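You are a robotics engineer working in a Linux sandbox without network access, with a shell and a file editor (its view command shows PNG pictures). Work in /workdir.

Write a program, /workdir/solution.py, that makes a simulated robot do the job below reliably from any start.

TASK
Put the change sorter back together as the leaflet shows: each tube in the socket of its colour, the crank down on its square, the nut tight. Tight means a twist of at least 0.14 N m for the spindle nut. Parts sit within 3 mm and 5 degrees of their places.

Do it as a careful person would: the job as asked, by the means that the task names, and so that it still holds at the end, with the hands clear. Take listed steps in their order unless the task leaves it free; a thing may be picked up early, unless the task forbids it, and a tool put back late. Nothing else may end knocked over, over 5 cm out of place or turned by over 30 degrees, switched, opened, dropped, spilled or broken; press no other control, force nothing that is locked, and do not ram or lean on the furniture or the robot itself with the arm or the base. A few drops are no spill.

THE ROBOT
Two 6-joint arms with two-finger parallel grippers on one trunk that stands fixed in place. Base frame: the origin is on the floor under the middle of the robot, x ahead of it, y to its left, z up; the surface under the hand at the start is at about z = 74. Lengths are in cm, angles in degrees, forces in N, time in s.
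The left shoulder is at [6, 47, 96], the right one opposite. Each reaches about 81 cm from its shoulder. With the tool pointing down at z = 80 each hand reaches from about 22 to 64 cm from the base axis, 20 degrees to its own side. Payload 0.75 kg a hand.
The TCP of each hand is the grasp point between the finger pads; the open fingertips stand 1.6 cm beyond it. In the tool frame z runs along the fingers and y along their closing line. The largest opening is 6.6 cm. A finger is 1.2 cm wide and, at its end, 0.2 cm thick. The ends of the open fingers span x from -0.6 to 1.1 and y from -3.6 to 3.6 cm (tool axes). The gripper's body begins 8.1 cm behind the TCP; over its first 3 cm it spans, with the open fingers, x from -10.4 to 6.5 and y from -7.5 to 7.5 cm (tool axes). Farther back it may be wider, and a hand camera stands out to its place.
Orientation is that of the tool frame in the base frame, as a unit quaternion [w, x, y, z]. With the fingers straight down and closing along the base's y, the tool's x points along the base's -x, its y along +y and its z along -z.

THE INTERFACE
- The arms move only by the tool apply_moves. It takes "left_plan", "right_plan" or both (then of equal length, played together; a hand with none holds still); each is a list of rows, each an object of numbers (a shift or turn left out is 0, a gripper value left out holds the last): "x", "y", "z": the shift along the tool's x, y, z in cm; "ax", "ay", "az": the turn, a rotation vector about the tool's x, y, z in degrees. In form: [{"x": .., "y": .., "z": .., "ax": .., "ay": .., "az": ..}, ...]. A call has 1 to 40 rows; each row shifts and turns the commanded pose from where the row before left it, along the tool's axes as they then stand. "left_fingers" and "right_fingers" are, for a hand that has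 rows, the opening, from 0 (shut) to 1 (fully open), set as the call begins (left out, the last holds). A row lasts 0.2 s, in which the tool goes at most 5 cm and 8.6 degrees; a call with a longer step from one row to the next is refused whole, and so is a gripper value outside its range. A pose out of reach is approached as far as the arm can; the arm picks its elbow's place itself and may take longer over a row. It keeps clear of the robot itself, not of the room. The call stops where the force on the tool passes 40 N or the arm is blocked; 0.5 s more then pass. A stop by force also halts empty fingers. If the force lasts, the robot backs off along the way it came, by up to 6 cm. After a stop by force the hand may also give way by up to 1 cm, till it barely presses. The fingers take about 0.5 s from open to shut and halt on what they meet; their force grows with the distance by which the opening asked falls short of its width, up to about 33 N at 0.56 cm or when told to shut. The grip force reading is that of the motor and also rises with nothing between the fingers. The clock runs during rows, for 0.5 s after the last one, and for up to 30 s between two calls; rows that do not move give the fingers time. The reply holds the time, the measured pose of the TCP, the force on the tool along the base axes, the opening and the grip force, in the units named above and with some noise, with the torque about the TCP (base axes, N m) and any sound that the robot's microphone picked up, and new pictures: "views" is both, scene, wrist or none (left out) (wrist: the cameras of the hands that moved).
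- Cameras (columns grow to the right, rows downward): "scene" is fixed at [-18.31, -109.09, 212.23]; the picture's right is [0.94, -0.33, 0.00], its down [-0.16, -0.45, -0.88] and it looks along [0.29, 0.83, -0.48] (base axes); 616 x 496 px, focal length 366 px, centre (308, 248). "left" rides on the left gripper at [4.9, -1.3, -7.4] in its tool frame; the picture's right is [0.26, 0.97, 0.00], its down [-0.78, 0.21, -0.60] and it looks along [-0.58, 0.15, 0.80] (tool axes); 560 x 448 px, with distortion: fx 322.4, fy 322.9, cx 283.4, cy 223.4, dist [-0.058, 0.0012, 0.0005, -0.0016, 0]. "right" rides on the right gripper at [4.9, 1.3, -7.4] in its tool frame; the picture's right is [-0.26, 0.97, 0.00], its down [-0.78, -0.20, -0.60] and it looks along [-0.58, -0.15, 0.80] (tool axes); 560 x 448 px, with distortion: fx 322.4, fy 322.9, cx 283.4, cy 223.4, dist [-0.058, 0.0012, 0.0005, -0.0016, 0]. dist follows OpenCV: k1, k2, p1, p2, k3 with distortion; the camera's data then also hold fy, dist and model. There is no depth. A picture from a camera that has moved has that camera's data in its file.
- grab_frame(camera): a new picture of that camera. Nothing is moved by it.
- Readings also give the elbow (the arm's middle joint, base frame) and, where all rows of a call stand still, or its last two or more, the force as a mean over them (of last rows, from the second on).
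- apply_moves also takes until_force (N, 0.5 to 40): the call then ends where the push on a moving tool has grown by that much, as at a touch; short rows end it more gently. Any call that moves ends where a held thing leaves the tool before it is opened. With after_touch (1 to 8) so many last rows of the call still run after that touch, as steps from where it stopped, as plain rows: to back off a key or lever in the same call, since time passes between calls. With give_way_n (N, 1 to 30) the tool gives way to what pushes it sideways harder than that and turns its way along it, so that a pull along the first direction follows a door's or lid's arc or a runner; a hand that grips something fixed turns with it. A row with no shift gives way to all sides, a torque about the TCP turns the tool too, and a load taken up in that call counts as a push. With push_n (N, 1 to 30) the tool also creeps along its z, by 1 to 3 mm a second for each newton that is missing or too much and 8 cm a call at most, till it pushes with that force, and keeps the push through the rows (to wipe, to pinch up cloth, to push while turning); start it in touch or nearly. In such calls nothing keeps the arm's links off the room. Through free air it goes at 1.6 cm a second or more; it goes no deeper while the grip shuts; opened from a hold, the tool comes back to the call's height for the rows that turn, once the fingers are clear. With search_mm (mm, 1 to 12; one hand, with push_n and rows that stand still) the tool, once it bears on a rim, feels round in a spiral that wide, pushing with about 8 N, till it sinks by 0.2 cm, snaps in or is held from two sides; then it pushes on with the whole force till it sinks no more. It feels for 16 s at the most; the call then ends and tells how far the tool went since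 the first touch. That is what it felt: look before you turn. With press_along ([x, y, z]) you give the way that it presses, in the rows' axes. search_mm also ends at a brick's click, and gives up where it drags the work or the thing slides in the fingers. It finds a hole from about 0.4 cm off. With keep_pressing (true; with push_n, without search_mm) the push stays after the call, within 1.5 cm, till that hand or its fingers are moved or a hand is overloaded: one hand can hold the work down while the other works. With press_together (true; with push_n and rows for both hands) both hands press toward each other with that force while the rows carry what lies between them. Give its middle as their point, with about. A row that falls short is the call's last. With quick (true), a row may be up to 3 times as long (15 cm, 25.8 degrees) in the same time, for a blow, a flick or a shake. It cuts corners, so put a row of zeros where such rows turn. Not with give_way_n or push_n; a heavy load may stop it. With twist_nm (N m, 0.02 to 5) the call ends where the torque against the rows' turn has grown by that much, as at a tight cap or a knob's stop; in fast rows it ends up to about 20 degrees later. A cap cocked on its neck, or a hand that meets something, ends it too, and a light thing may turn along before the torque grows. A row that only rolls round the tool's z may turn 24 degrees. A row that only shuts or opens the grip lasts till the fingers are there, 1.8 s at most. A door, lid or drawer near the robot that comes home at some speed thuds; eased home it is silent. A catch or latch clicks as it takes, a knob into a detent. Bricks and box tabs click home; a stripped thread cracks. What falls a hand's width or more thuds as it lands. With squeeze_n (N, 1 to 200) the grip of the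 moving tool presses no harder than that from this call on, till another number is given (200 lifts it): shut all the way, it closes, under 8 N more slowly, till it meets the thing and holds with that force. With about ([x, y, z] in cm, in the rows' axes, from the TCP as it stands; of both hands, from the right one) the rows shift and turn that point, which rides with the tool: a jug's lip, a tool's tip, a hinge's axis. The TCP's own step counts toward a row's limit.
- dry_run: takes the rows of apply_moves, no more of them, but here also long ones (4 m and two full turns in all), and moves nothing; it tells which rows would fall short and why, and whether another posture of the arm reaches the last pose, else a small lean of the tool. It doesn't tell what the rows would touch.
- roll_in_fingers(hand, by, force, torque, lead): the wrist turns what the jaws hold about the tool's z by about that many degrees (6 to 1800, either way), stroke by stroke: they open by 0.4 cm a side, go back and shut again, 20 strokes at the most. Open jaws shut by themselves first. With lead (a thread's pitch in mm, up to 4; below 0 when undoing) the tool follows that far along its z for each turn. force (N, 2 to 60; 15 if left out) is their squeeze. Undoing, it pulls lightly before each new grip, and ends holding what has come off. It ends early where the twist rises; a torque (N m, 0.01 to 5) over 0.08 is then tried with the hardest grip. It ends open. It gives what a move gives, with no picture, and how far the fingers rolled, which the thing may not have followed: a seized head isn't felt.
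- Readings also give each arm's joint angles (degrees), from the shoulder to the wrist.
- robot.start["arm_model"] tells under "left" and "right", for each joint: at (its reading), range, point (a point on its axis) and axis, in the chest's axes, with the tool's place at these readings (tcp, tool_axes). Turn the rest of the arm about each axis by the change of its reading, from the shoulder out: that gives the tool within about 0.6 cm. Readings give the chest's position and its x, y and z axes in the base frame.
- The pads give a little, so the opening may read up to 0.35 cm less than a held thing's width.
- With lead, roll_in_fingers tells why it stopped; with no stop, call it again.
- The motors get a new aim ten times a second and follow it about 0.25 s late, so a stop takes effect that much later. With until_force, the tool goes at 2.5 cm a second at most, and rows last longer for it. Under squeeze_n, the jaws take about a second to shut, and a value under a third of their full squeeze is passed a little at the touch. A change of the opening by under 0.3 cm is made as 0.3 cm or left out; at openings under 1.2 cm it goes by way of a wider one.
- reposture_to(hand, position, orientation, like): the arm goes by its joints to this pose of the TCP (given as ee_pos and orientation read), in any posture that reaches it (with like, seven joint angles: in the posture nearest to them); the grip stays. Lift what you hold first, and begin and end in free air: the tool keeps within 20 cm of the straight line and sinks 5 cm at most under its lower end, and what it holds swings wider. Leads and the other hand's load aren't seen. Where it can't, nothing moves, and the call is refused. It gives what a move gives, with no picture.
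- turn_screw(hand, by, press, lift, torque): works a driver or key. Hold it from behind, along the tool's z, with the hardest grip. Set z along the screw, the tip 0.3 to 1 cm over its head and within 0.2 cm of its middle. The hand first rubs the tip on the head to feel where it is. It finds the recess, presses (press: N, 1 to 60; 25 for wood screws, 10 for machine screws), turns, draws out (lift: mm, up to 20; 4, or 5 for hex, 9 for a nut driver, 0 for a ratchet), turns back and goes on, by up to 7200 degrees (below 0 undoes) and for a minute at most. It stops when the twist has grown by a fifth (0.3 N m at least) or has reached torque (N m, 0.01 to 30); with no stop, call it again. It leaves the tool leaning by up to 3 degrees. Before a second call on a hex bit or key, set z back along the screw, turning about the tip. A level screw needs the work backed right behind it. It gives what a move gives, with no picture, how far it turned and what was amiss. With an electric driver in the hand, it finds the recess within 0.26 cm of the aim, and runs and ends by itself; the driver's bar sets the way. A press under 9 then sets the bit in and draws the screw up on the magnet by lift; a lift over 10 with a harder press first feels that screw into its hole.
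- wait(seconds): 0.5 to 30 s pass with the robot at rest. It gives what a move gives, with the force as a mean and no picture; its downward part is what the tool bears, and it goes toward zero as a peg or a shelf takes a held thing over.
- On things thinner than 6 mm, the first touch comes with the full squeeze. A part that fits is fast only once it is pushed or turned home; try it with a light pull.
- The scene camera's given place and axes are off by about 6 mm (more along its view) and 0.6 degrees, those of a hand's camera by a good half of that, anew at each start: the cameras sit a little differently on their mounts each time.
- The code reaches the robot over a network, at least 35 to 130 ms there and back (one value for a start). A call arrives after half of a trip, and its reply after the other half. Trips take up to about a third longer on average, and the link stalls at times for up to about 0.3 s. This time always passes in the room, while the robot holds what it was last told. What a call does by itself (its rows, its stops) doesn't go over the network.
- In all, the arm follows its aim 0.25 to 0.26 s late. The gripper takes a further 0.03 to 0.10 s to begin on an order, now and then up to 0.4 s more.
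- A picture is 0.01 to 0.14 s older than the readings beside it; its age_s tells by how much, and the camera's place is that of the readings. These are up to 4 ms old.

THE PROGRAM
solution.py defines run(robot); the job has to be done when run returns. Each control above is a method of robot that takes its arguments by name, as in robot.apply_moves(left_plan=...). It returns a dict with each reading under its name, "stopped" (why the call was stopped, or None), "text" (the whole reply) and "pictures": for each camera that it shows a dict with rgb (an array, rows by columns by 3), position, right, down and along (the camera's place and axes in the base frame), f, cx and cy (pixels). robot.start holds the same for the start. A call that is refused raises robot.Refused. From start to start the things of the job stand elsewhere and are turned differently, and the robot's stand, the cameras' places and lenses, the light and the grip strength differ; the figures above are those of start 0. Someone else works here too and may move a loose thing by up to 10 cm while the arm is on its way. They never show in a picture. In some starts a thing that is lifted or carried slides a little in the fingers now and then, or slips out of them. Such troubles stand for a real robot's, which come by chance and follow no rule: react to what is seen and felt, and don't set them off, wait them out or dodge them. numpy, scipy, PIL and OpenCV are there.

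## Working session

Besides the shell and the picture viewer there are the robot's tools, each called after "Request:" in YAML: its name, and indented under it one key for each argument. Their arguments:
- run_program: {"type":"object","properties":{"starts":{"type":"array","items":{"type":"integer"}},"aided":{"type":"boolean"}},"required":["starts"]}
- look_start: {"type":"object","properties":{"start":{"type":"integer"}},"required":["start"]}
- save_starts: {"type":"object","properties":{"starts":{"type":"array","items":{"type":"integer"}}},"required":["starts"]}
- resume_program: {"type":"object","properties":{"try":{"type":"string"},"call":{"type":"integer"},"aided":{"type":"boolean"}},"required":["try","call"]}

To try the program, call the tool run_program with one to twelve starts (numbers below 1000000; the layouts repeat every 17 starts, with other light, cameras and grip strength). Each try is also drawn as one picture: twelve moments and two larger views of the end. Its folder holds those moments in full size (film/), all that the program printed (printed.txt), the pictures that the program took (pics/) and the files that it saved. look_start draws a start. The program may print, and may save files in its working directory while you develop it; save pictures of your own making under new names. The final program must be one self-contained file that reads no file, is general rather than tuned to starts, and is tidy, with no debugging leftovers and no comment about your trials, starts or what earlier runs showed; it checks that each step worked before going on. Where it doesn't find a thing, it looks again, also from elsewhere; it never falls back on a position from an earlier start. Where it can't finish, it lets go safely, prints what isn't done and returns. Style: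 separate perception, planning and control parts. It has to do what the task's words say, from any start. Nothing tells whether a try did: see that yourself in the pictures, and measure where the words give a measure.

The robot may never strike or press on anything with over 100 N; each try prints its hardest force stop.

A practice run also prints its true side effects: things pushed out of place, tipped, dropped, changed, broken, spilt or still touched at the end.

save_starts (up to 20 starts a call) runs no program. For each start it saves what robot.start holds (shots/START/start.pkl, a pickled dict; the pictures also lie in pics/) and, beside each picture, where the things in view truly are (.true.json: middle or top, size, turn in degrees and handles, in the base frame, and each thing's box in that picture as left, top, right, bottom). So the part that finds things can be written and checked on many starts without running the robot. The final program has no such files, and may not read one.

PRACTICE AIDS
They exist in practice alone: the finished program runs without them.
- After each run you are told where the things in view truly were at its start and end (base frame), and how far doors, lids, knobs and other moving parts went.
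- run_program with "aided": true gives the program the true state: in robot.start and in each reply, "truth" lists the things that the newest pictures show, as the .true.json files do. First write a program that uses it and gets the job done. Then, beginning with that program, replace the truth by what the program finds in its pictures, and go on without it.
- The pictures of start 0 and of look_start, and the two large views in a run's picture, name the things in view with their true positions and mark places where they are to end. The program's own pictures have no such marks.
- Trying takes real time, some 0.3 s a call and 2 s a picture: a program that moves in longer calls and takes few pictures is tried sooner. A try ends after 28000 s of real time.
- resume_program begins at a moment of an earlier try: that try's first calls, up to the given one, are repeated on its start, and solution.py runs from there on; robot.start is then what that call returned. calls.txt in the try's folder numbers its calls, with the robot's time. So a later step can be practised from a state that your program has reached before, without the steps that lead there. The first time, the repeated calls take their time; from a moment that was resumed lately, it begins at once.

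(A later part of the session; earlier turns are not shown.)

```bash
cd /workdir; sed -n 1,74p src/a_geometry.py; cat src/c_robot.py
```

```text
"""Puts the change sorter together: tubes, shield, rail, bowl, disc, crank, nut.

Lengths are in cm and angles in degrees. A pose is a 4 x 4 matrix; a twist is a
shift followed by a rotation vector in radians.
"""
from collections import namedtuple
from itertools import permutations, product

import cv2
import numpy as np
from scipy.spatial.transform import Rotation


# =============================================================================
# Geometry
# =============================================================================

def turn(axis, degrees):
    """Pose, or array of poses, turned about a coordinate axis."""
    angle = np.radians(degrees)
    i, j = {'x': (1, 2), 'y': (2, 0), 'z': (0, 1)}[axis]
    pose = np.tile(np.eye(4), np.shape(angle) + (1, 1))
    pose[..., i, i] = pose[..., j, j] = np.cos(angle)
    pose[..., j, i] = np.sin(angle)
    pose[..., i, j] = -np.sin(angle)
    return pose


def shift(x=0.0, y=0.0, z=0.0):
    """Pose, or array of poses, shifted along the coordinate axes."""
    offset = np.stack(np.broadcast_arrays(x, y, z), -1)
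    pose = np.tile(np.eye(4), offset.shape[:-1] + (1, 1))
    pose[..., :3, 3] = offset
    return pose


DOWN = turn('y', 180)


def inverse(pose):
    return np.linalg.inv(pose)


def transform(pose, points):
    """Points (n x 3) carried by a pose, or by each of an array of poses."""
    return points @ np.swapaxes(pose[..., :3, :3], -1, -2) + pose[..., None, :3, 3]


def about(point, pose):
    """A turn, or array of turns, about this point in place of the origin."""
    return shift(*point) @ pose @ shift(*np.negative(point))


def twist_pose(twist):
    pose = shift(*twist[:3])
    pose[:3, :3] = cv2.Rodrigues(np.array(twist[3:], float))[0]
    return pose


def pose_twist(pose):
    return np.r_[pose[:3, 3], Rotation.from_matrix(pose[:3, :3]).as_rotvec()]


def adjoint(pose):
    """Matrix that takes a twist from the axes of a pose to those of its parent."""
    rotation = pose[:3, :3]
    matrix = np.zeros((6, 6))
    matrix[:3, :3] = matrix[3:, 3:] = rotation
    matrix[:3, 3:] = np.cross(pose[:3, 3], rotation.T).T
    return matrix


def gap(first, second):
    """Distance and angle between two poses."""

# =============================================================================
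# Model of the robot
# =============================================================================

HANDS = ('left', 'right')
OTHER_HAND = {'left': 'right', 'right': 'left'}
SIDE = {'left': 1, 'right': -1}
SHOULDER = {'left': np.array([6, 47, 96.0]), 'right': np.array([6, -47, 96.0])}
ELBOW_OFFSET, LINK_LENGTH, HAND_LENGTH = 5.955, 30.0, 19.975
UPPER_ARM, KINK = np.hypot(ELBOW_OFFSET, LINK_LENGTH), np.arctan2(ELBOW_OFFSET, LINK_LENGTH)
JOINT_AXES = 'zyyzyz'
LINKS = [shift(), shift(ELBOW_OFFSET, 0, LINK_LENGTH), shift(z=LINK_LENGTH),
         shift(), shift(), shift(z=HAND_LENGTH)]
# The working range keeps away from the joint stops and the singular postures.
JOINT_LOW = np.array([-110, -70, 25, -120, 8, -170.0])
JOINT_HIGH = np.array([110, 70, 150, 120, 123, 170.0])
# Torque, in N cm, that bends each joint by a degree.
JOINT_STIFFNESS = np.array([140, 140, 140, 35, 35, 35])
FULL_OPENING = 6.6
CAMERA_MOUNT = {'left': twist_pose([4.8351, -1.3047, -7.3153, -0.5433, -0.4182, 1.2638]),
                'right': twist_pose([4.8365, 1.3097, -7.4198, -0.4483, -0.5821, 1.7600])}

# Sections of a finger: z, then the spans in x and, from the pad outward, in y.
FINGER_SECTIONS = np.array([[1.62, -0.26, 0.74, 0.00, 0.15], [-3.5, -2.10, 1.80, 0.50, 2.47],
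                            [-4.4, -2.50, 2.60, 0.55, 2.55], [-5.1, -2.70, 2.65, 0.55, 2.55],
                            [-7.3, -2.00, 1.90, 0.55, 2.55]])
# Balls that cover the gripper's body and the wrist: x, y, z, radius.
BODY_BALLS = np.array(
    [(x, y, -8.6, 1.8) for x in (-1.1, 1.5) for y in np.linspace(-6.4, 6.4, 7)]
    + [(x, y, z, 1.7) for x, z in ((5.4, -8.0), (4.0, -9.5)) for y in (-1.4, 1.4)]
    + [(x, y, -11.7, 2.7) for x in (-9.7, -7.2, -4.7) for y in (-1.0, 1.0)]
    + [(-0.7, 0, -12.0, 3.6), (0, 0, -16.0, 4.0), (0, 0, -20.0, 4.2)])
# The plate that both arms stand on.
PLINTH = Shape(9, Box((-30, 18.5), (-70, 70), (70, 82.5), BLACK))


def joint_margin(joints):
    """Degrees left to the nearest end of the working range."""
    return np.minimum(joints - JOINT_LOW, JOINT_HIGH - joints).min(-1)


def spare_reach(joints):
    """How much farther from the shoulder the wrist can go."""
    def reach(elbow):
        return (UPPER_ARM + LINK_LENGTH) * np.cos((np.radians(elbow) - KINK) / 2)

    return reach(JOINT_LOW[2]) - reach(joints[..., 2])


def joint_loads(joints):
    """Lever of the arm's weight at each joint, as a share of its greatest."""
    q = np.radians(np.moveaxis(joints, -1, 0))
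    upper, fore = np.sin(q[1] + 0.2), np.sin(q[1] + q[2])
    reach = np.cos(q[1] + q[2]) * np.cos(q[3]) * np.sin(q[4]) + fore * np.cos(q[4])
    roll = -fore * np.sin(q[3]) * np.sin(q[4])
    pitch = fore * np.cos(q[3]) * np.cos(q[4]) + np.cos(q[1] + q[2]) * np.sin(q[4])
    return np.stack([0 * fore, 0.55 * upper + 0.38 * fore + 0.07 * reach,
                     0.85 * fore + 0.15 * reach, roll, pitch, 0 * fore], -1)


def finger_corners(opening, levels):
    """Corners of both fingers' sections at these levels, as finger x level x corner x 3."""
    z, *spans = FINGER_SECTIONS[::-1].T
    x_low, x_high, y_low, y_high = (np.interp(levels, z, span) for span in spans)
    corners = np.array([[x, y + opening / 2, levels]
                        for x in (x_low, (x_low + x_high) / 2, x_high) for y in (y_low, y_high)])
    corners = corners.transpose(2, 0, 1)
    return np.stack([corners, corners * [1, -1, 1]])


def hand_balls(opening, coarse=False):
    """Balls, in the tool's axes, that cover the whole hand."""
    if coarse:
        return np.vstack([np.c_[finger_corners(opening, np.array([0.8, -2, -5])).mean(2).reshape(-1, 3), [0.9, 1.8, 2.5] * 2],
                          BODY_BALLS])
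    tips = finger_corners(opening, np.r_[1.62:-3:-0.65, -3.5:-7.5:-0.9]).reshape(-1, 3)
    return np.vstack([np.c_[tips, np.interp(-tips[:, 2], [-1.6, 1, 5], [0, 0.05, 0.4])], BODY_BALLS])


def joint_twists(frames):
    """Twist of the tool, in base axes, for one degree of each joint."""
    axes = [frame[:3, 'xyz'.index(axis)] for frame, axis in zip(frames, JOINT_AXES)]
    points = [frame[:3, 3] for frame in frames]
    return np.radians(np.c_[np.cross(points, axes), axes].T)


class Linkage:
    """Relates an arm's joint readings to the poses of its links."""

    def __init__(self, hand):
        self.hand = hand
        # By joint: a fixed offset, a give in proportion to its load, and a passing flex.
        self.errors = np.zeros((3, 6))

    def _error(self, joints):
        offsets, give, flex = self.errors
        return offsets + give * joint_loads(joints) + flex

    def chain(self, joints):
        """Frames of the six joints, and the tool's pose."""
        frames, pose = [], shift(*SHOULDER[self.hand])
        for axis, angle, link in zip(JOINT_AXES, np.moveaxis(joints + self._error(joints), -1, 0), LINKS):
            frames.append(pose @ turn(axis, angle))
            pose = frames[-1] @ link
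        return frames, pose

    def tool(self, joints):
        return self.chain(joints)[1]

    def solve(self, pose, least_elbow=0):
        """Joint angles that come nearest to a pose, or to each of an array of poses."""
        wrist = pose[..., :3, 3] - HAND_LENGTH * pose[..., :3, 2] - SHOULDER[self.hand]
        cosine = ((wrist ** 2).sum(-1) - UPPER_ARM ** 2 - LINK_LENGTH ** 2) / (2 * UPPER_ARM * LINK_LENGTH)
        bend = np.maximum(np.arccos(np.clip(cosine, -1, 1)), np.radians(least_elbow) - KINK)
        waist = np.degrees(np.arctan2(wrist[..., 1], wrist[..., 0]))
        shoulder = np.degrees(np.arctan2(np.hypot(wrist[..., 0], wrist[..., 1]), wrist[..., 2]) - KINK
                              - np.arctan2(LINK_LENGTH * np.sin(bend), UPPER_ARM + LINK_LENGTH * np.cos(bend)))
        elbow = np.degrees(bend + KINK)
        rest = turn('y', -shoulder - elbow) @ turn('z', -waist) @ pose
        angles = np.stack([waist, shoulder, elbow, np.degrees(np.arctan2(rest[..., 1, 2], rest[..., 0, 2])),
                           lean_of(rest), np.degrees(np.arctan2(rest[..., 2, 1], -rest[..., 2, 0]))], -1)
        return angles - self._error(angles - self.errors[0])

    def stretch(self, joints):
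        """The way of the joints, as a unit vector, that takes the wrist straight away from the shoulder."""
        frames = self.chain(joints)[0]
        outward = unit(frames[3][:3, 3] - SHOULDER[self.hand])
        return unit(np.linalg.lstsq(joint_twists(frames), np.r_[outward, 0, 0, 0], rcond=None)[0])

    def balls(self, joints, carried):
        """Centres and radii of balls on the arm's links and of those that the tool carries."""
        frames, tool = self.chain(joints)
        shoulder, elbow, wrist = (frames[i][..., None, :3, 3] for i in (1, 2, 3))
        share = np.linspace(0, 1, 7)[:-1, None]
        centres = [transform(tool, carried[:, :3]), elbow + share * (wrist - elbow),
                   shoulder + share[3:] * (elbow - shoulder)]
        return np.concatenate(centres, -2), np.r_[carried[:, 3], np.full(9, 4.0)]

    def bend(self, joints, point):
        """Degrees by which each joint has to be led ahead to press down with 1 N at a point."""
        twists = np.degrees(joint_twists(self.chain(joints)[0]))
        return -(twists[2] + np.cross(twists[3:].T, point)[:, 2]) / JOINT_STIFFNESS

    def line(self, start, goal, step, angle_step):
        """Joint angles in a straight line to the goal, so close that the tool moves a step at most."""
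        tools = self.tool(np.linspace(start, goal, 9))
        moves = [gap(a, b) for a, b in zip(tools, tools[1:])]
        count = int(8 * (np.max(moves, 0) / [step, angle_step]).max()) + 1
        return np.linspace(start, goal, count + 1)[1:]


def read_joints(hand, reply):
    """Joint angles that best fit all of a reply's rounded readings."""
    waist, shoulder, _, elbow, roll, pitch, spin = reply[hand + '_joint angles']
    sign = -SIDE[hand]
    joints = np.array([sign * waist, shoulder, elbow, sign * roll, pitch, sign * spin])
    frames, tool = Linkage(hand).chain(joints)
    twists = joint_twists(frames)
    rows, misses = [np.eye(6) / 0.04], [np.zeros(6)]
    for key, point, used, spread in (('_ee_pos', tool[:3, 3], 6, 0.01),
                                     ('_elbow', frames[2][:3, 3], 2, 0.04)):
        motion = twists[:3] + np.cross(twists[3:].T, point).T
        rows.append(motion * (np.arange(6) < used) / spread)
        misses.append((reply[hand + key] - point) / spread)
    return joints + np.linalg.lstsq(np.vstack(rows), np.concatenate(misses), rcond=None)[0]
```

```bash
cd /workdir; cat src/d_perception.py
```

```text
# =============================================================================
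# Perception: pictures, and outlines fitted to them
# =============================================================================

# Spans of hue (degrees), saturation and brightness, against the table as grey of brightness 1.
COLOUR_SPANS = {TEAL: ((120, 185), (0.08, 0.5), (0.12, 1.2)),
                GREEN: ((100, 145), (0.13, 1.0), (0.12, 1.4)),
                RED: ((-12, 12), (0.25, 1.0), (0.15, 2.2)),
                BLUE: ((206, 258), (0.2, 1.0), (0.1, 1.6)),
                ORANGE: ((14, 28), (0.38, 1.0), (0.18, 2.2)),
                YELLOW: ((43, 58), (0.28, 1.0), (0.45, 2.4)),
                CREAM: ((32, 60), (0.09, 0.32), (0.45, 1.9)),
                BLACK: ((-60, 300), (0.0, 0.3), (0.0, 0.58)),
                BRASS: ((34, 60), (0.34, 1.0), (0.3, 2.4)),
                WOOD: ((26, 35), (0.27, 0.62), (0.5, 1.8))}

# The visible points of an outline: in the body's axes, and in the picture with their normals.
Trace = namedtuple('Trace', 'points pixels normals weights colours shown')
# pose: the body in the camera's frame; information and gradient: what the picture tells about
# a twist of it; shown: the share of the outline in view; edges, colours: the shares that match.
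Sighting = namedtuple('Sighting', 'pose information gradient shown edges colours')


class Lens:
    """Projection of a hand camera."""

    def __init__(self, data):
        self.focal = np.array([data['f'], data.get('fy', data['f'])])
        self.centre = np.array([data['cx'], data['cy']])
        self.distortion = np.array(data.get('dist', np.zeros(5)), float)
        self.size = np.array(data['rgb'].shape[1::-1])

    def project(self, points):
        x, y = np.moveaxis(points[..., :2] / np.maximum(points[..., 2:], 0.3), -1, 0)
        k1, k2, p1, p2, k3 = self.distortion
        r = np.minimum(x * x + y * y, 2.5)
        gain = 1 + r * (k1 + r * (k2 + r * k3))
        bent = np.stack([x * gain + 2 * p1 * x * y + p2 * (r + 2 * x * x),
                         y * gain + 2 * p2 * x * y + p1 * (r + 2 * y * y)], -1)
        return bent * self.focal + self.centre

    def rays(self, pixels):
        if not len(pixels):
            return np.zeros((0, 3))
        matrix = np.r_[np.c_[np.diag(self.focal), self.centre], [[0, 0, 1]]]
        flat = cv2.undistortPoints(np.reshape(pixels, (-1, 1, 2)).astype(float), matrix, self.distortion)
        return np.c_[flat[:, 0], np.ones(len(flat))]

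    def sees(self, points, cover, border=4):
        """Which of the points, in the camera's axes, are in the picture and before its cover."""
        pixels = self.project(points)
        inside = (points[..., 2] > 2) & ((pixels > border) & (pixels < self.size - 1 - border)).all(-1)
        columns, rows = np.moveaxis(np.where(inside[..., None], pixels, 0).astype(int), -1, 0)
        return inside & (points[..., 2] < cover[rows, columns])

    def cover(self, hands, margin, balls=()):
        """Depth of the robot at each pixel, from its hands (pose, opening) and balls (centre, radius)."""
        patches = []
        for tool, opening in hands:
            for finger in transform(tool, finger_corners(opening, np.linspace(1.62, -7.3, 15))):
                patches += list(np.concatenate([finger[1:], finger[:-1]], 1))
        circle = turn('z', np.arange(0, 360, 30))[:, :2, 0]
        for centre, radius in balls:
            across = unit(np.cross(centre, [0, 1, 0]))
            patches.append(centre + radius * circle @ [across, np.cross(unit(centre), across)])
        patches = [points for points in patches if unit(points)[:, 2].max() > 0.55]
        depth = np.full(self.size[::-1], np.inf, np.float32)
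        for points in sorted(patches, key=lambda points: -points[:, 2].mean()):
            cv2.fillConvexPoly(depth, cv2.convexHull(self.project(points).astype(np.int32)),
                               points[:, 2].mean())
        return cv2.erode(depth, np.ones((2 * margin + 1,) * 2, np.uint8))


def sample(image, pixels):
    return cv2.remap(image, pixels.astype(np.float32), None, cv2.INTER_LINEAR,
                     borderMode=cv2.BORDER_REPLICATE)


def slopes(image):
    return [cv2.Sobel(image, cv2.CV_32F, *order, scale=1 / 8) for order in ((1, 0), (0, 1))]


def edge_worth(slope, level):
    """How surely, from 0 to 1, a slope of colour at this brightness is an edge."""
    contrast = (slope / (0.02 + 0.05 * level)) ** 2
    return contrast / (contrast + 2)


class Picture:
    """A hand camera's picture, scaled to the table's colour."""

    def __init__(self, hand, lens, rgb, white, cover):
        self.hand, self.lens, self.cover = hand, lens, cover
        self.image = cv2.GaussianBlur(rgb / white, (0, 0), 0.6).astype(np.float32)
        across, down = slopes(self.image)
        xx, xy, yy = (cv2.transform(a * b, np.ones((1, 3))) for a, b in
                      ((across, across), (across, down), (down, down)))
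        worth = edge_worth(np.sqrt(xx + yy), cv2.cvtColor(self.image, cv2.COLOR_RGB2GRAY)) / (xx + yy + 1e-9)
        # Twice an edge's direction, as a vector, so that crossing edges cancel out.
        self.edge_field = cv2.GaussianBlur(cv2.merge([(xx - yy) * worth, 2 * xy * worth]), (0, 0), 1.5)
        self.hsv = cv2.cvtColor(cv2.GaussianBlur(self.image, (0, 0), 0.7), cv2.COLOR_RGB2HSV)
        self.hsv[..., 0] = (self.hsv[..., 0] + 60) % 360 - 60
        self._masks, self._borders = {}, {}

    def mask(self, colour):
        if colour not in self._masks:
            low, high = np.array(COLOUR_SPANS[colour], float).T
            self._masks[colour] = (cv2.inRange(self.hsv, low, high) > 0).astype(np.float32)
        return self._masks[colour]

    def border_field(self, colour):
        """Vectors that point out of the patches of a colour, about 1 long at their borders."""
        if colour not in self._borders:
            self._borders[colour] = -6.0 * cv2.merge(slopes(cv2.GaussianBlur(self.mask(colour), (0, 0), 2.5)))
        return self._borders[colour]

    def blobs(self, colour, within=1):
        """Middles and areas of the patches of a colour, largest first."""
        mask = (self.mask(colour) * np.isinf(self.cover) * within).astype(np.uint8)
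        mask = cv2.morphologyEx(mask, cv2.MORPH_CLOSE, np.ones((3, 3), np.uint8))
        _, _, stats, middles = cv2.connectedComponentsWithStats(mask)
        order = [i for i in 1 + np.argsort(-stats[1:, 4]) if stats[i, 4] >= 25]
        return middles[order], stats[order, 4]


def trace(shape, pose, picture, others=()):
    """The outline of a body at a pose in the camera's frame, less what the other bodies hide."""
    lens, eye = picture.lens, inverse(pose)[:3, 3]
    outline = shape.outline(eye)
    seen = np.flatnonzero(~shape.hides(outline.probes, eye))
    whole = len(seen)
    seen = seen[lens.sees(transform(pose, outline.points[seen]), picture.cover)]
    for other, other_pose in others:
        local = transform(inverse(other_pose) @ pose, np.vstack([outline.probes[seen], eye]))
        seen = seen[~other.hides(local[:-1], local[-1])]
    points, tangents, outward, rim, colours, _ = (column[seen] for column in outline)
    placed = transform(pose, points)
    pixels = lens.project(placed)
    along, out = (100 * (lens.project(transform(pose, points + 0.01 * way)) - pixels)
                  for way in (tangents, outward))
    normals = unit(along) @ [[0, 1], [-1, 0]]
    normals *= np.where((out * normals).sum(1, keepdims=True) < 0, -1, 1)
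    kept = np.linalg.norm(along, axis=1) * placed[:, 2] > 0.25 * lens.focal[0]
    weights = np.where(rim, 1.0, 0.4) * np.where(colours == GLASS, 0.3, 1.0)
    columns = points, pixels, normals, weights, np.where(rim, colours, ANY)
    return Trace(*(column[kept] for column in columns), len(seen) / max(whole, 1))


def pixel_slopes(lens, pose, points):
    """How the pixels of a body's points move with a twist of its pose (n x 2 x 6)."""
    placed = transform(pose, points)
    pixels = lens.project(placed)
    shifts = np.stack([1e3 * (lens.project(placed + 1e-3 * axis) - pixels) for axis in pose[:3, :3].T], -1)
    return np.concatenate([shifts, np.cross(points[:, None], shifts)], -1)


def seek_outline(shape, pose, spread, picture, others, random):
    """The pose, within its covariance, whose outline lies best on the picture; and its score."""
    found = trace(shape, pose, picture, others)
    if len(found.points) < 8:
        return pose, -np.inf
    points, pixels, normals, weights, colours = (column[::len(found.points) // 110 + 1] for column in found[:5])
    motion = pixel_slopes(picture.lens, pose, points)
    doubled = np.c_[normals[:, 0] ** 2 - normals[:, 1] ** 2, 2 * normals.prod(1)]
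    root = np.linalg.cholesky(spread)
    best, width = np.zeros(6), 1.3 * np.eye(6)
    for count in (900, 300, 200, 200):
        draws = np.vstack([best, best + random.standard_normal((count, 6)) @ width.T])
        moved = pixels + (draws @ (motion @ root).reshape(-1, 6).T).reshape(len(draws), -1, 2)
        match = np.einsum('kni,ni->kn', sample(picture.edge_field, moved), doubled)
        for colour in set(colours) & set(COLOUR_SPANS):
            chosen = colours == colour
            match[:, chosen] += np.einsum('kni,ni->kn', sample(picture.border_field(colour), moved[:, chosen]),
                                          normals[chosen])
        scores = match @ weights / weights.sum() - 0.004 * (draws ** 2).sum(1)
        order = np.argsort(-scores)
        best, leaders = draws[order[0]], draws[order[:24]]
        width = np.linalg.cholesky(0.6 * np.cov(leaders.T) + 0.05 * width @ width.T)
    return pose @ twist_pose(root @ best), scores.max() * found.shown ** 0.5


def edge_candidates(picture, found, reach):
    """Offsets and worths of the edges that cross each point's normal."""
    steps = np.arange(-reach - 1, reach + 1.01, 0.5)
    lines = found.pixels[:, None] + steps[:, None] * found.normals[:, None]
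    sideways = (found.normals @ [[0, 1], [-1, 0]])[:, None]
    profile = sum(sample(picture.image, lines + aside * sideways) for aside in (-1.2, 0, 1.2)) / 3
    slope = np.linalg.norm(profile[:, 2:] - profile[:, :-2], axis=2)
    before, here, after = slope[:, :-2], slope[:, 1:-1], slope[:, 2:]
    fine = np.clip(0.25 * (before - after) / np.minimum(before - 2 * here + after, -1e-9), -0.3, 0.3)
    peaks = (here >= before) & (here > after)
    return steps[2:-2] + fine, peaks * edge_worth(here, profile[:, 2:-2].mean(2))


def fit_outline(shape, pose, expected, spread, picture, others, reaches=(6, 3)):
    """Draws a pose onto the picture's edges, held to the expected one by its covariance."""
    prior = np.linalg.inv(spread)
    for reach in reaches:
        found = trace(shape, pose, picture, others)
        if len(found.points) < 8:
            return None
        offsets, worths = edge_candidates(picture, found, reach)
        motion = np.einsum('ni,nij->nj', found.normals, pixel_slopes(picture.lens, pose, found.points))
        strain, step = pose_twist(inverse(expected) @ pose), np.zeros(6)
        rows = np.arange(len(motion))
        for scale in np.repeat(np.maximum(reach * np.array([0.5, 0.35, 0.25, 0.2]), 0.6), 2):
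            misses = offsets - (motion @ step)[:, None]
            chosen = (worths / (1 + (misses / scale) ** 2)).argmax(1)
            miss, worth = misses[rows, chosen], found.weights * worths[rows, chosen]
            weighted = motion.T * worth / (1 + (miss / scale) ** 2) ** 2 / max(1, scale ** 2)
            information = weighted @ motion
            step += np.linalg.solve(information + prior, weighted @ miss - prior @ (strain + step))
        pose = pose @ twist_pose(step)
    inside = found.pixels + ((motion @ step - 2.0)[:, None] * found.normals)
    matches = [sample(picture.mask(colour), inside[None, found.colours == colour])[0]
               for colour in set(found.colours) & set(COLOUR_SPANS)]
    return Sighting(pose, information, prior @ (strain + step), found.shown,
                    (worth / (1 + miss ** 2)).sum() / found.weights.sum(),
                    np.concatenate(matches).mean() if matches else 0.6)


class Fingers:
    """The edges by which a hand's own camera sees its fingers."""

    # Two ends, measured from the pad, the span between them that is used, and the way out.
    EDGES = [((0.735, 0.146, 1.626), (1.769, 2.475, -3.5), (0.03, 0.65, 16), (1, 1, 0)),
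             ((0.735, 0, 1.626), (-0.259, 0, 1.597), (0.2, 0.8, 6), (0, -1, 0.2)),
             ((-0.259, 0, 1.597), (-2.448, 0.609, -4.5), (0.04, 0.8, 16), (0, -1, 0))]

    def __init__(self, opening):
        self.rows = []
        for (first, last, span, outward), side in product(self.EDGES, ([1, 1, 1], [1, -1, 1])):
            way = np.subtract(last, first)
            self.rows += [np.array([np.add(first, [0, opening / 2, 0]) + share * way, unit(way), outward]) * side
                          for share in np.linspace(*span)]

    def outline(self, eye):
        points, tangents, outward = np.swapaxes(self.rows, 0, 1)
        return Outline(points, tangents, outward, np.ones(len(points), bool), np.full(len(points), BLACK), points)

    def hides(self, points, eye):
        return np.zeros(len(points), bool)
```

```bash
cd /workdir; ls; ls src dev; wc -l src/*; cat dev/final.py; cat dev/mk.sh; df -h /workdir | tail -1; ls runs | tail -20
```

```text
dev
pics
runs
shots
solution.py
src
src_old1
src_old2
src_old3
src_old4
src_old5
src_old6
start0
v
dev:
b1.py
b2.py
b3.py
b4.py
b5.py
ba.py
base_fit.pkl
base_fit2.pkl
bench_survey.py
bmodel.py
c1.py
c2.py
c3.py
c4.py
cal.py
cal2.py
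calls.py
camu.py
carry.py
crop.py
d1.py
d2.py
d3.py
e1.py
e10.py
e11.py
e12.py
e13.py
e14.py
e15.py
e16.py
e17.py
e18.py
e19.py
e2.py
e20.py
e21.py
e22.py
e23.py
e3.py
e4.py
e5.py
e6.py
e7.py
e8.py
e9.py
edges.py
exlib.py
f1.py
f2.py
final.py
fing.pkl
fit_bowl.pkl
fit_crank.pkl
fit_disc.pkl
fit_nut.pkl
fit_rail.pkl
fit_shield.pkl
fit_stand.pkl
fit_tube.pkl
g1.py
g2.py
hsv.pkl
hsv2.pkl
k1.py
k2.py
k3.py
k4.py
k5.py
k6.py
landstat.py
lay.py
lib.py
mk.sh
mkcp.py
ml.py
mont.py
p1.py
p2.py
p3.py
p3r.py
p4.py
p5.py
pmodel.py
r_base.py
r_shield.py
rec.py
refit.py
replay.py
s1.py
s2.py
s3.py
s4.npy
s4.py
s5.py
sm.sh
sub.py
t2.py
t_fall.py
t_find.py
t_new.py
t_nut.py
t_plan.py
t_search.py
t_tmp.py
trk.py
v1.py
v2.py
v3.py
v4.py
w1.py
w2.py

src:
a_geometry.py
b_parts.py
c_robot.py
d_perception.py
d_world.py
e_planning.py
f_control.py
g_workbench.py
h_delivery.py
i_tightening.py
j_assembly.py
   223 src/a_geometry.py
   199 src/b_parts.py
   167 src/c_robot.py
   244 src/d_perception.py
   505 src/d_world.py
   322 src/e_planning.py
   119 src/f_control.py
   188 src/g_workbench.py
   201 src/h_delivery.py
   190 src/i_tightening.py
   246 src/j_assembly.py
  2604 total
"""builds the final solution.py: src without the dev notes"""
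import glob,re,ast,sys
s=''.join(open(f).read() for f in sorted(glob.glob('/workdir/src/*.py')))
s=re.sub(r'(?m)^\s*(note|checkpoint)\(.*\)\n','',s) if False else ''.join(l for l in s.splitlines(True) if not re.match(r'\s*(note\(|checkpoint\(|self\.log\b)',l))
s=re.sub(r"except Trouble as trouble:\n(?!\s*print)","except Trouble:\n",s)
ast.parse(s);open(sys.argv[1] if sys.argv[1:] else '/workdir/solution.py','w').write(s)
#!/bin/sh
cd /workdir; cat src/*.py dev/rec.py $1 > solution.py; python3 -c "import ast;ast.parse(open('solution.py').read())"
/dev/vda        252G  2.6G   79G   4% /
037_start316
037_start317
037_start318
037_start319
037_start320
037_start321
038_start324
038_start325
038_start326
038_start327
038_start328
038_start329
038_start330
038_start331
038_start332
038_start333
038_start335
038_start337
039_start333
040_start332
```

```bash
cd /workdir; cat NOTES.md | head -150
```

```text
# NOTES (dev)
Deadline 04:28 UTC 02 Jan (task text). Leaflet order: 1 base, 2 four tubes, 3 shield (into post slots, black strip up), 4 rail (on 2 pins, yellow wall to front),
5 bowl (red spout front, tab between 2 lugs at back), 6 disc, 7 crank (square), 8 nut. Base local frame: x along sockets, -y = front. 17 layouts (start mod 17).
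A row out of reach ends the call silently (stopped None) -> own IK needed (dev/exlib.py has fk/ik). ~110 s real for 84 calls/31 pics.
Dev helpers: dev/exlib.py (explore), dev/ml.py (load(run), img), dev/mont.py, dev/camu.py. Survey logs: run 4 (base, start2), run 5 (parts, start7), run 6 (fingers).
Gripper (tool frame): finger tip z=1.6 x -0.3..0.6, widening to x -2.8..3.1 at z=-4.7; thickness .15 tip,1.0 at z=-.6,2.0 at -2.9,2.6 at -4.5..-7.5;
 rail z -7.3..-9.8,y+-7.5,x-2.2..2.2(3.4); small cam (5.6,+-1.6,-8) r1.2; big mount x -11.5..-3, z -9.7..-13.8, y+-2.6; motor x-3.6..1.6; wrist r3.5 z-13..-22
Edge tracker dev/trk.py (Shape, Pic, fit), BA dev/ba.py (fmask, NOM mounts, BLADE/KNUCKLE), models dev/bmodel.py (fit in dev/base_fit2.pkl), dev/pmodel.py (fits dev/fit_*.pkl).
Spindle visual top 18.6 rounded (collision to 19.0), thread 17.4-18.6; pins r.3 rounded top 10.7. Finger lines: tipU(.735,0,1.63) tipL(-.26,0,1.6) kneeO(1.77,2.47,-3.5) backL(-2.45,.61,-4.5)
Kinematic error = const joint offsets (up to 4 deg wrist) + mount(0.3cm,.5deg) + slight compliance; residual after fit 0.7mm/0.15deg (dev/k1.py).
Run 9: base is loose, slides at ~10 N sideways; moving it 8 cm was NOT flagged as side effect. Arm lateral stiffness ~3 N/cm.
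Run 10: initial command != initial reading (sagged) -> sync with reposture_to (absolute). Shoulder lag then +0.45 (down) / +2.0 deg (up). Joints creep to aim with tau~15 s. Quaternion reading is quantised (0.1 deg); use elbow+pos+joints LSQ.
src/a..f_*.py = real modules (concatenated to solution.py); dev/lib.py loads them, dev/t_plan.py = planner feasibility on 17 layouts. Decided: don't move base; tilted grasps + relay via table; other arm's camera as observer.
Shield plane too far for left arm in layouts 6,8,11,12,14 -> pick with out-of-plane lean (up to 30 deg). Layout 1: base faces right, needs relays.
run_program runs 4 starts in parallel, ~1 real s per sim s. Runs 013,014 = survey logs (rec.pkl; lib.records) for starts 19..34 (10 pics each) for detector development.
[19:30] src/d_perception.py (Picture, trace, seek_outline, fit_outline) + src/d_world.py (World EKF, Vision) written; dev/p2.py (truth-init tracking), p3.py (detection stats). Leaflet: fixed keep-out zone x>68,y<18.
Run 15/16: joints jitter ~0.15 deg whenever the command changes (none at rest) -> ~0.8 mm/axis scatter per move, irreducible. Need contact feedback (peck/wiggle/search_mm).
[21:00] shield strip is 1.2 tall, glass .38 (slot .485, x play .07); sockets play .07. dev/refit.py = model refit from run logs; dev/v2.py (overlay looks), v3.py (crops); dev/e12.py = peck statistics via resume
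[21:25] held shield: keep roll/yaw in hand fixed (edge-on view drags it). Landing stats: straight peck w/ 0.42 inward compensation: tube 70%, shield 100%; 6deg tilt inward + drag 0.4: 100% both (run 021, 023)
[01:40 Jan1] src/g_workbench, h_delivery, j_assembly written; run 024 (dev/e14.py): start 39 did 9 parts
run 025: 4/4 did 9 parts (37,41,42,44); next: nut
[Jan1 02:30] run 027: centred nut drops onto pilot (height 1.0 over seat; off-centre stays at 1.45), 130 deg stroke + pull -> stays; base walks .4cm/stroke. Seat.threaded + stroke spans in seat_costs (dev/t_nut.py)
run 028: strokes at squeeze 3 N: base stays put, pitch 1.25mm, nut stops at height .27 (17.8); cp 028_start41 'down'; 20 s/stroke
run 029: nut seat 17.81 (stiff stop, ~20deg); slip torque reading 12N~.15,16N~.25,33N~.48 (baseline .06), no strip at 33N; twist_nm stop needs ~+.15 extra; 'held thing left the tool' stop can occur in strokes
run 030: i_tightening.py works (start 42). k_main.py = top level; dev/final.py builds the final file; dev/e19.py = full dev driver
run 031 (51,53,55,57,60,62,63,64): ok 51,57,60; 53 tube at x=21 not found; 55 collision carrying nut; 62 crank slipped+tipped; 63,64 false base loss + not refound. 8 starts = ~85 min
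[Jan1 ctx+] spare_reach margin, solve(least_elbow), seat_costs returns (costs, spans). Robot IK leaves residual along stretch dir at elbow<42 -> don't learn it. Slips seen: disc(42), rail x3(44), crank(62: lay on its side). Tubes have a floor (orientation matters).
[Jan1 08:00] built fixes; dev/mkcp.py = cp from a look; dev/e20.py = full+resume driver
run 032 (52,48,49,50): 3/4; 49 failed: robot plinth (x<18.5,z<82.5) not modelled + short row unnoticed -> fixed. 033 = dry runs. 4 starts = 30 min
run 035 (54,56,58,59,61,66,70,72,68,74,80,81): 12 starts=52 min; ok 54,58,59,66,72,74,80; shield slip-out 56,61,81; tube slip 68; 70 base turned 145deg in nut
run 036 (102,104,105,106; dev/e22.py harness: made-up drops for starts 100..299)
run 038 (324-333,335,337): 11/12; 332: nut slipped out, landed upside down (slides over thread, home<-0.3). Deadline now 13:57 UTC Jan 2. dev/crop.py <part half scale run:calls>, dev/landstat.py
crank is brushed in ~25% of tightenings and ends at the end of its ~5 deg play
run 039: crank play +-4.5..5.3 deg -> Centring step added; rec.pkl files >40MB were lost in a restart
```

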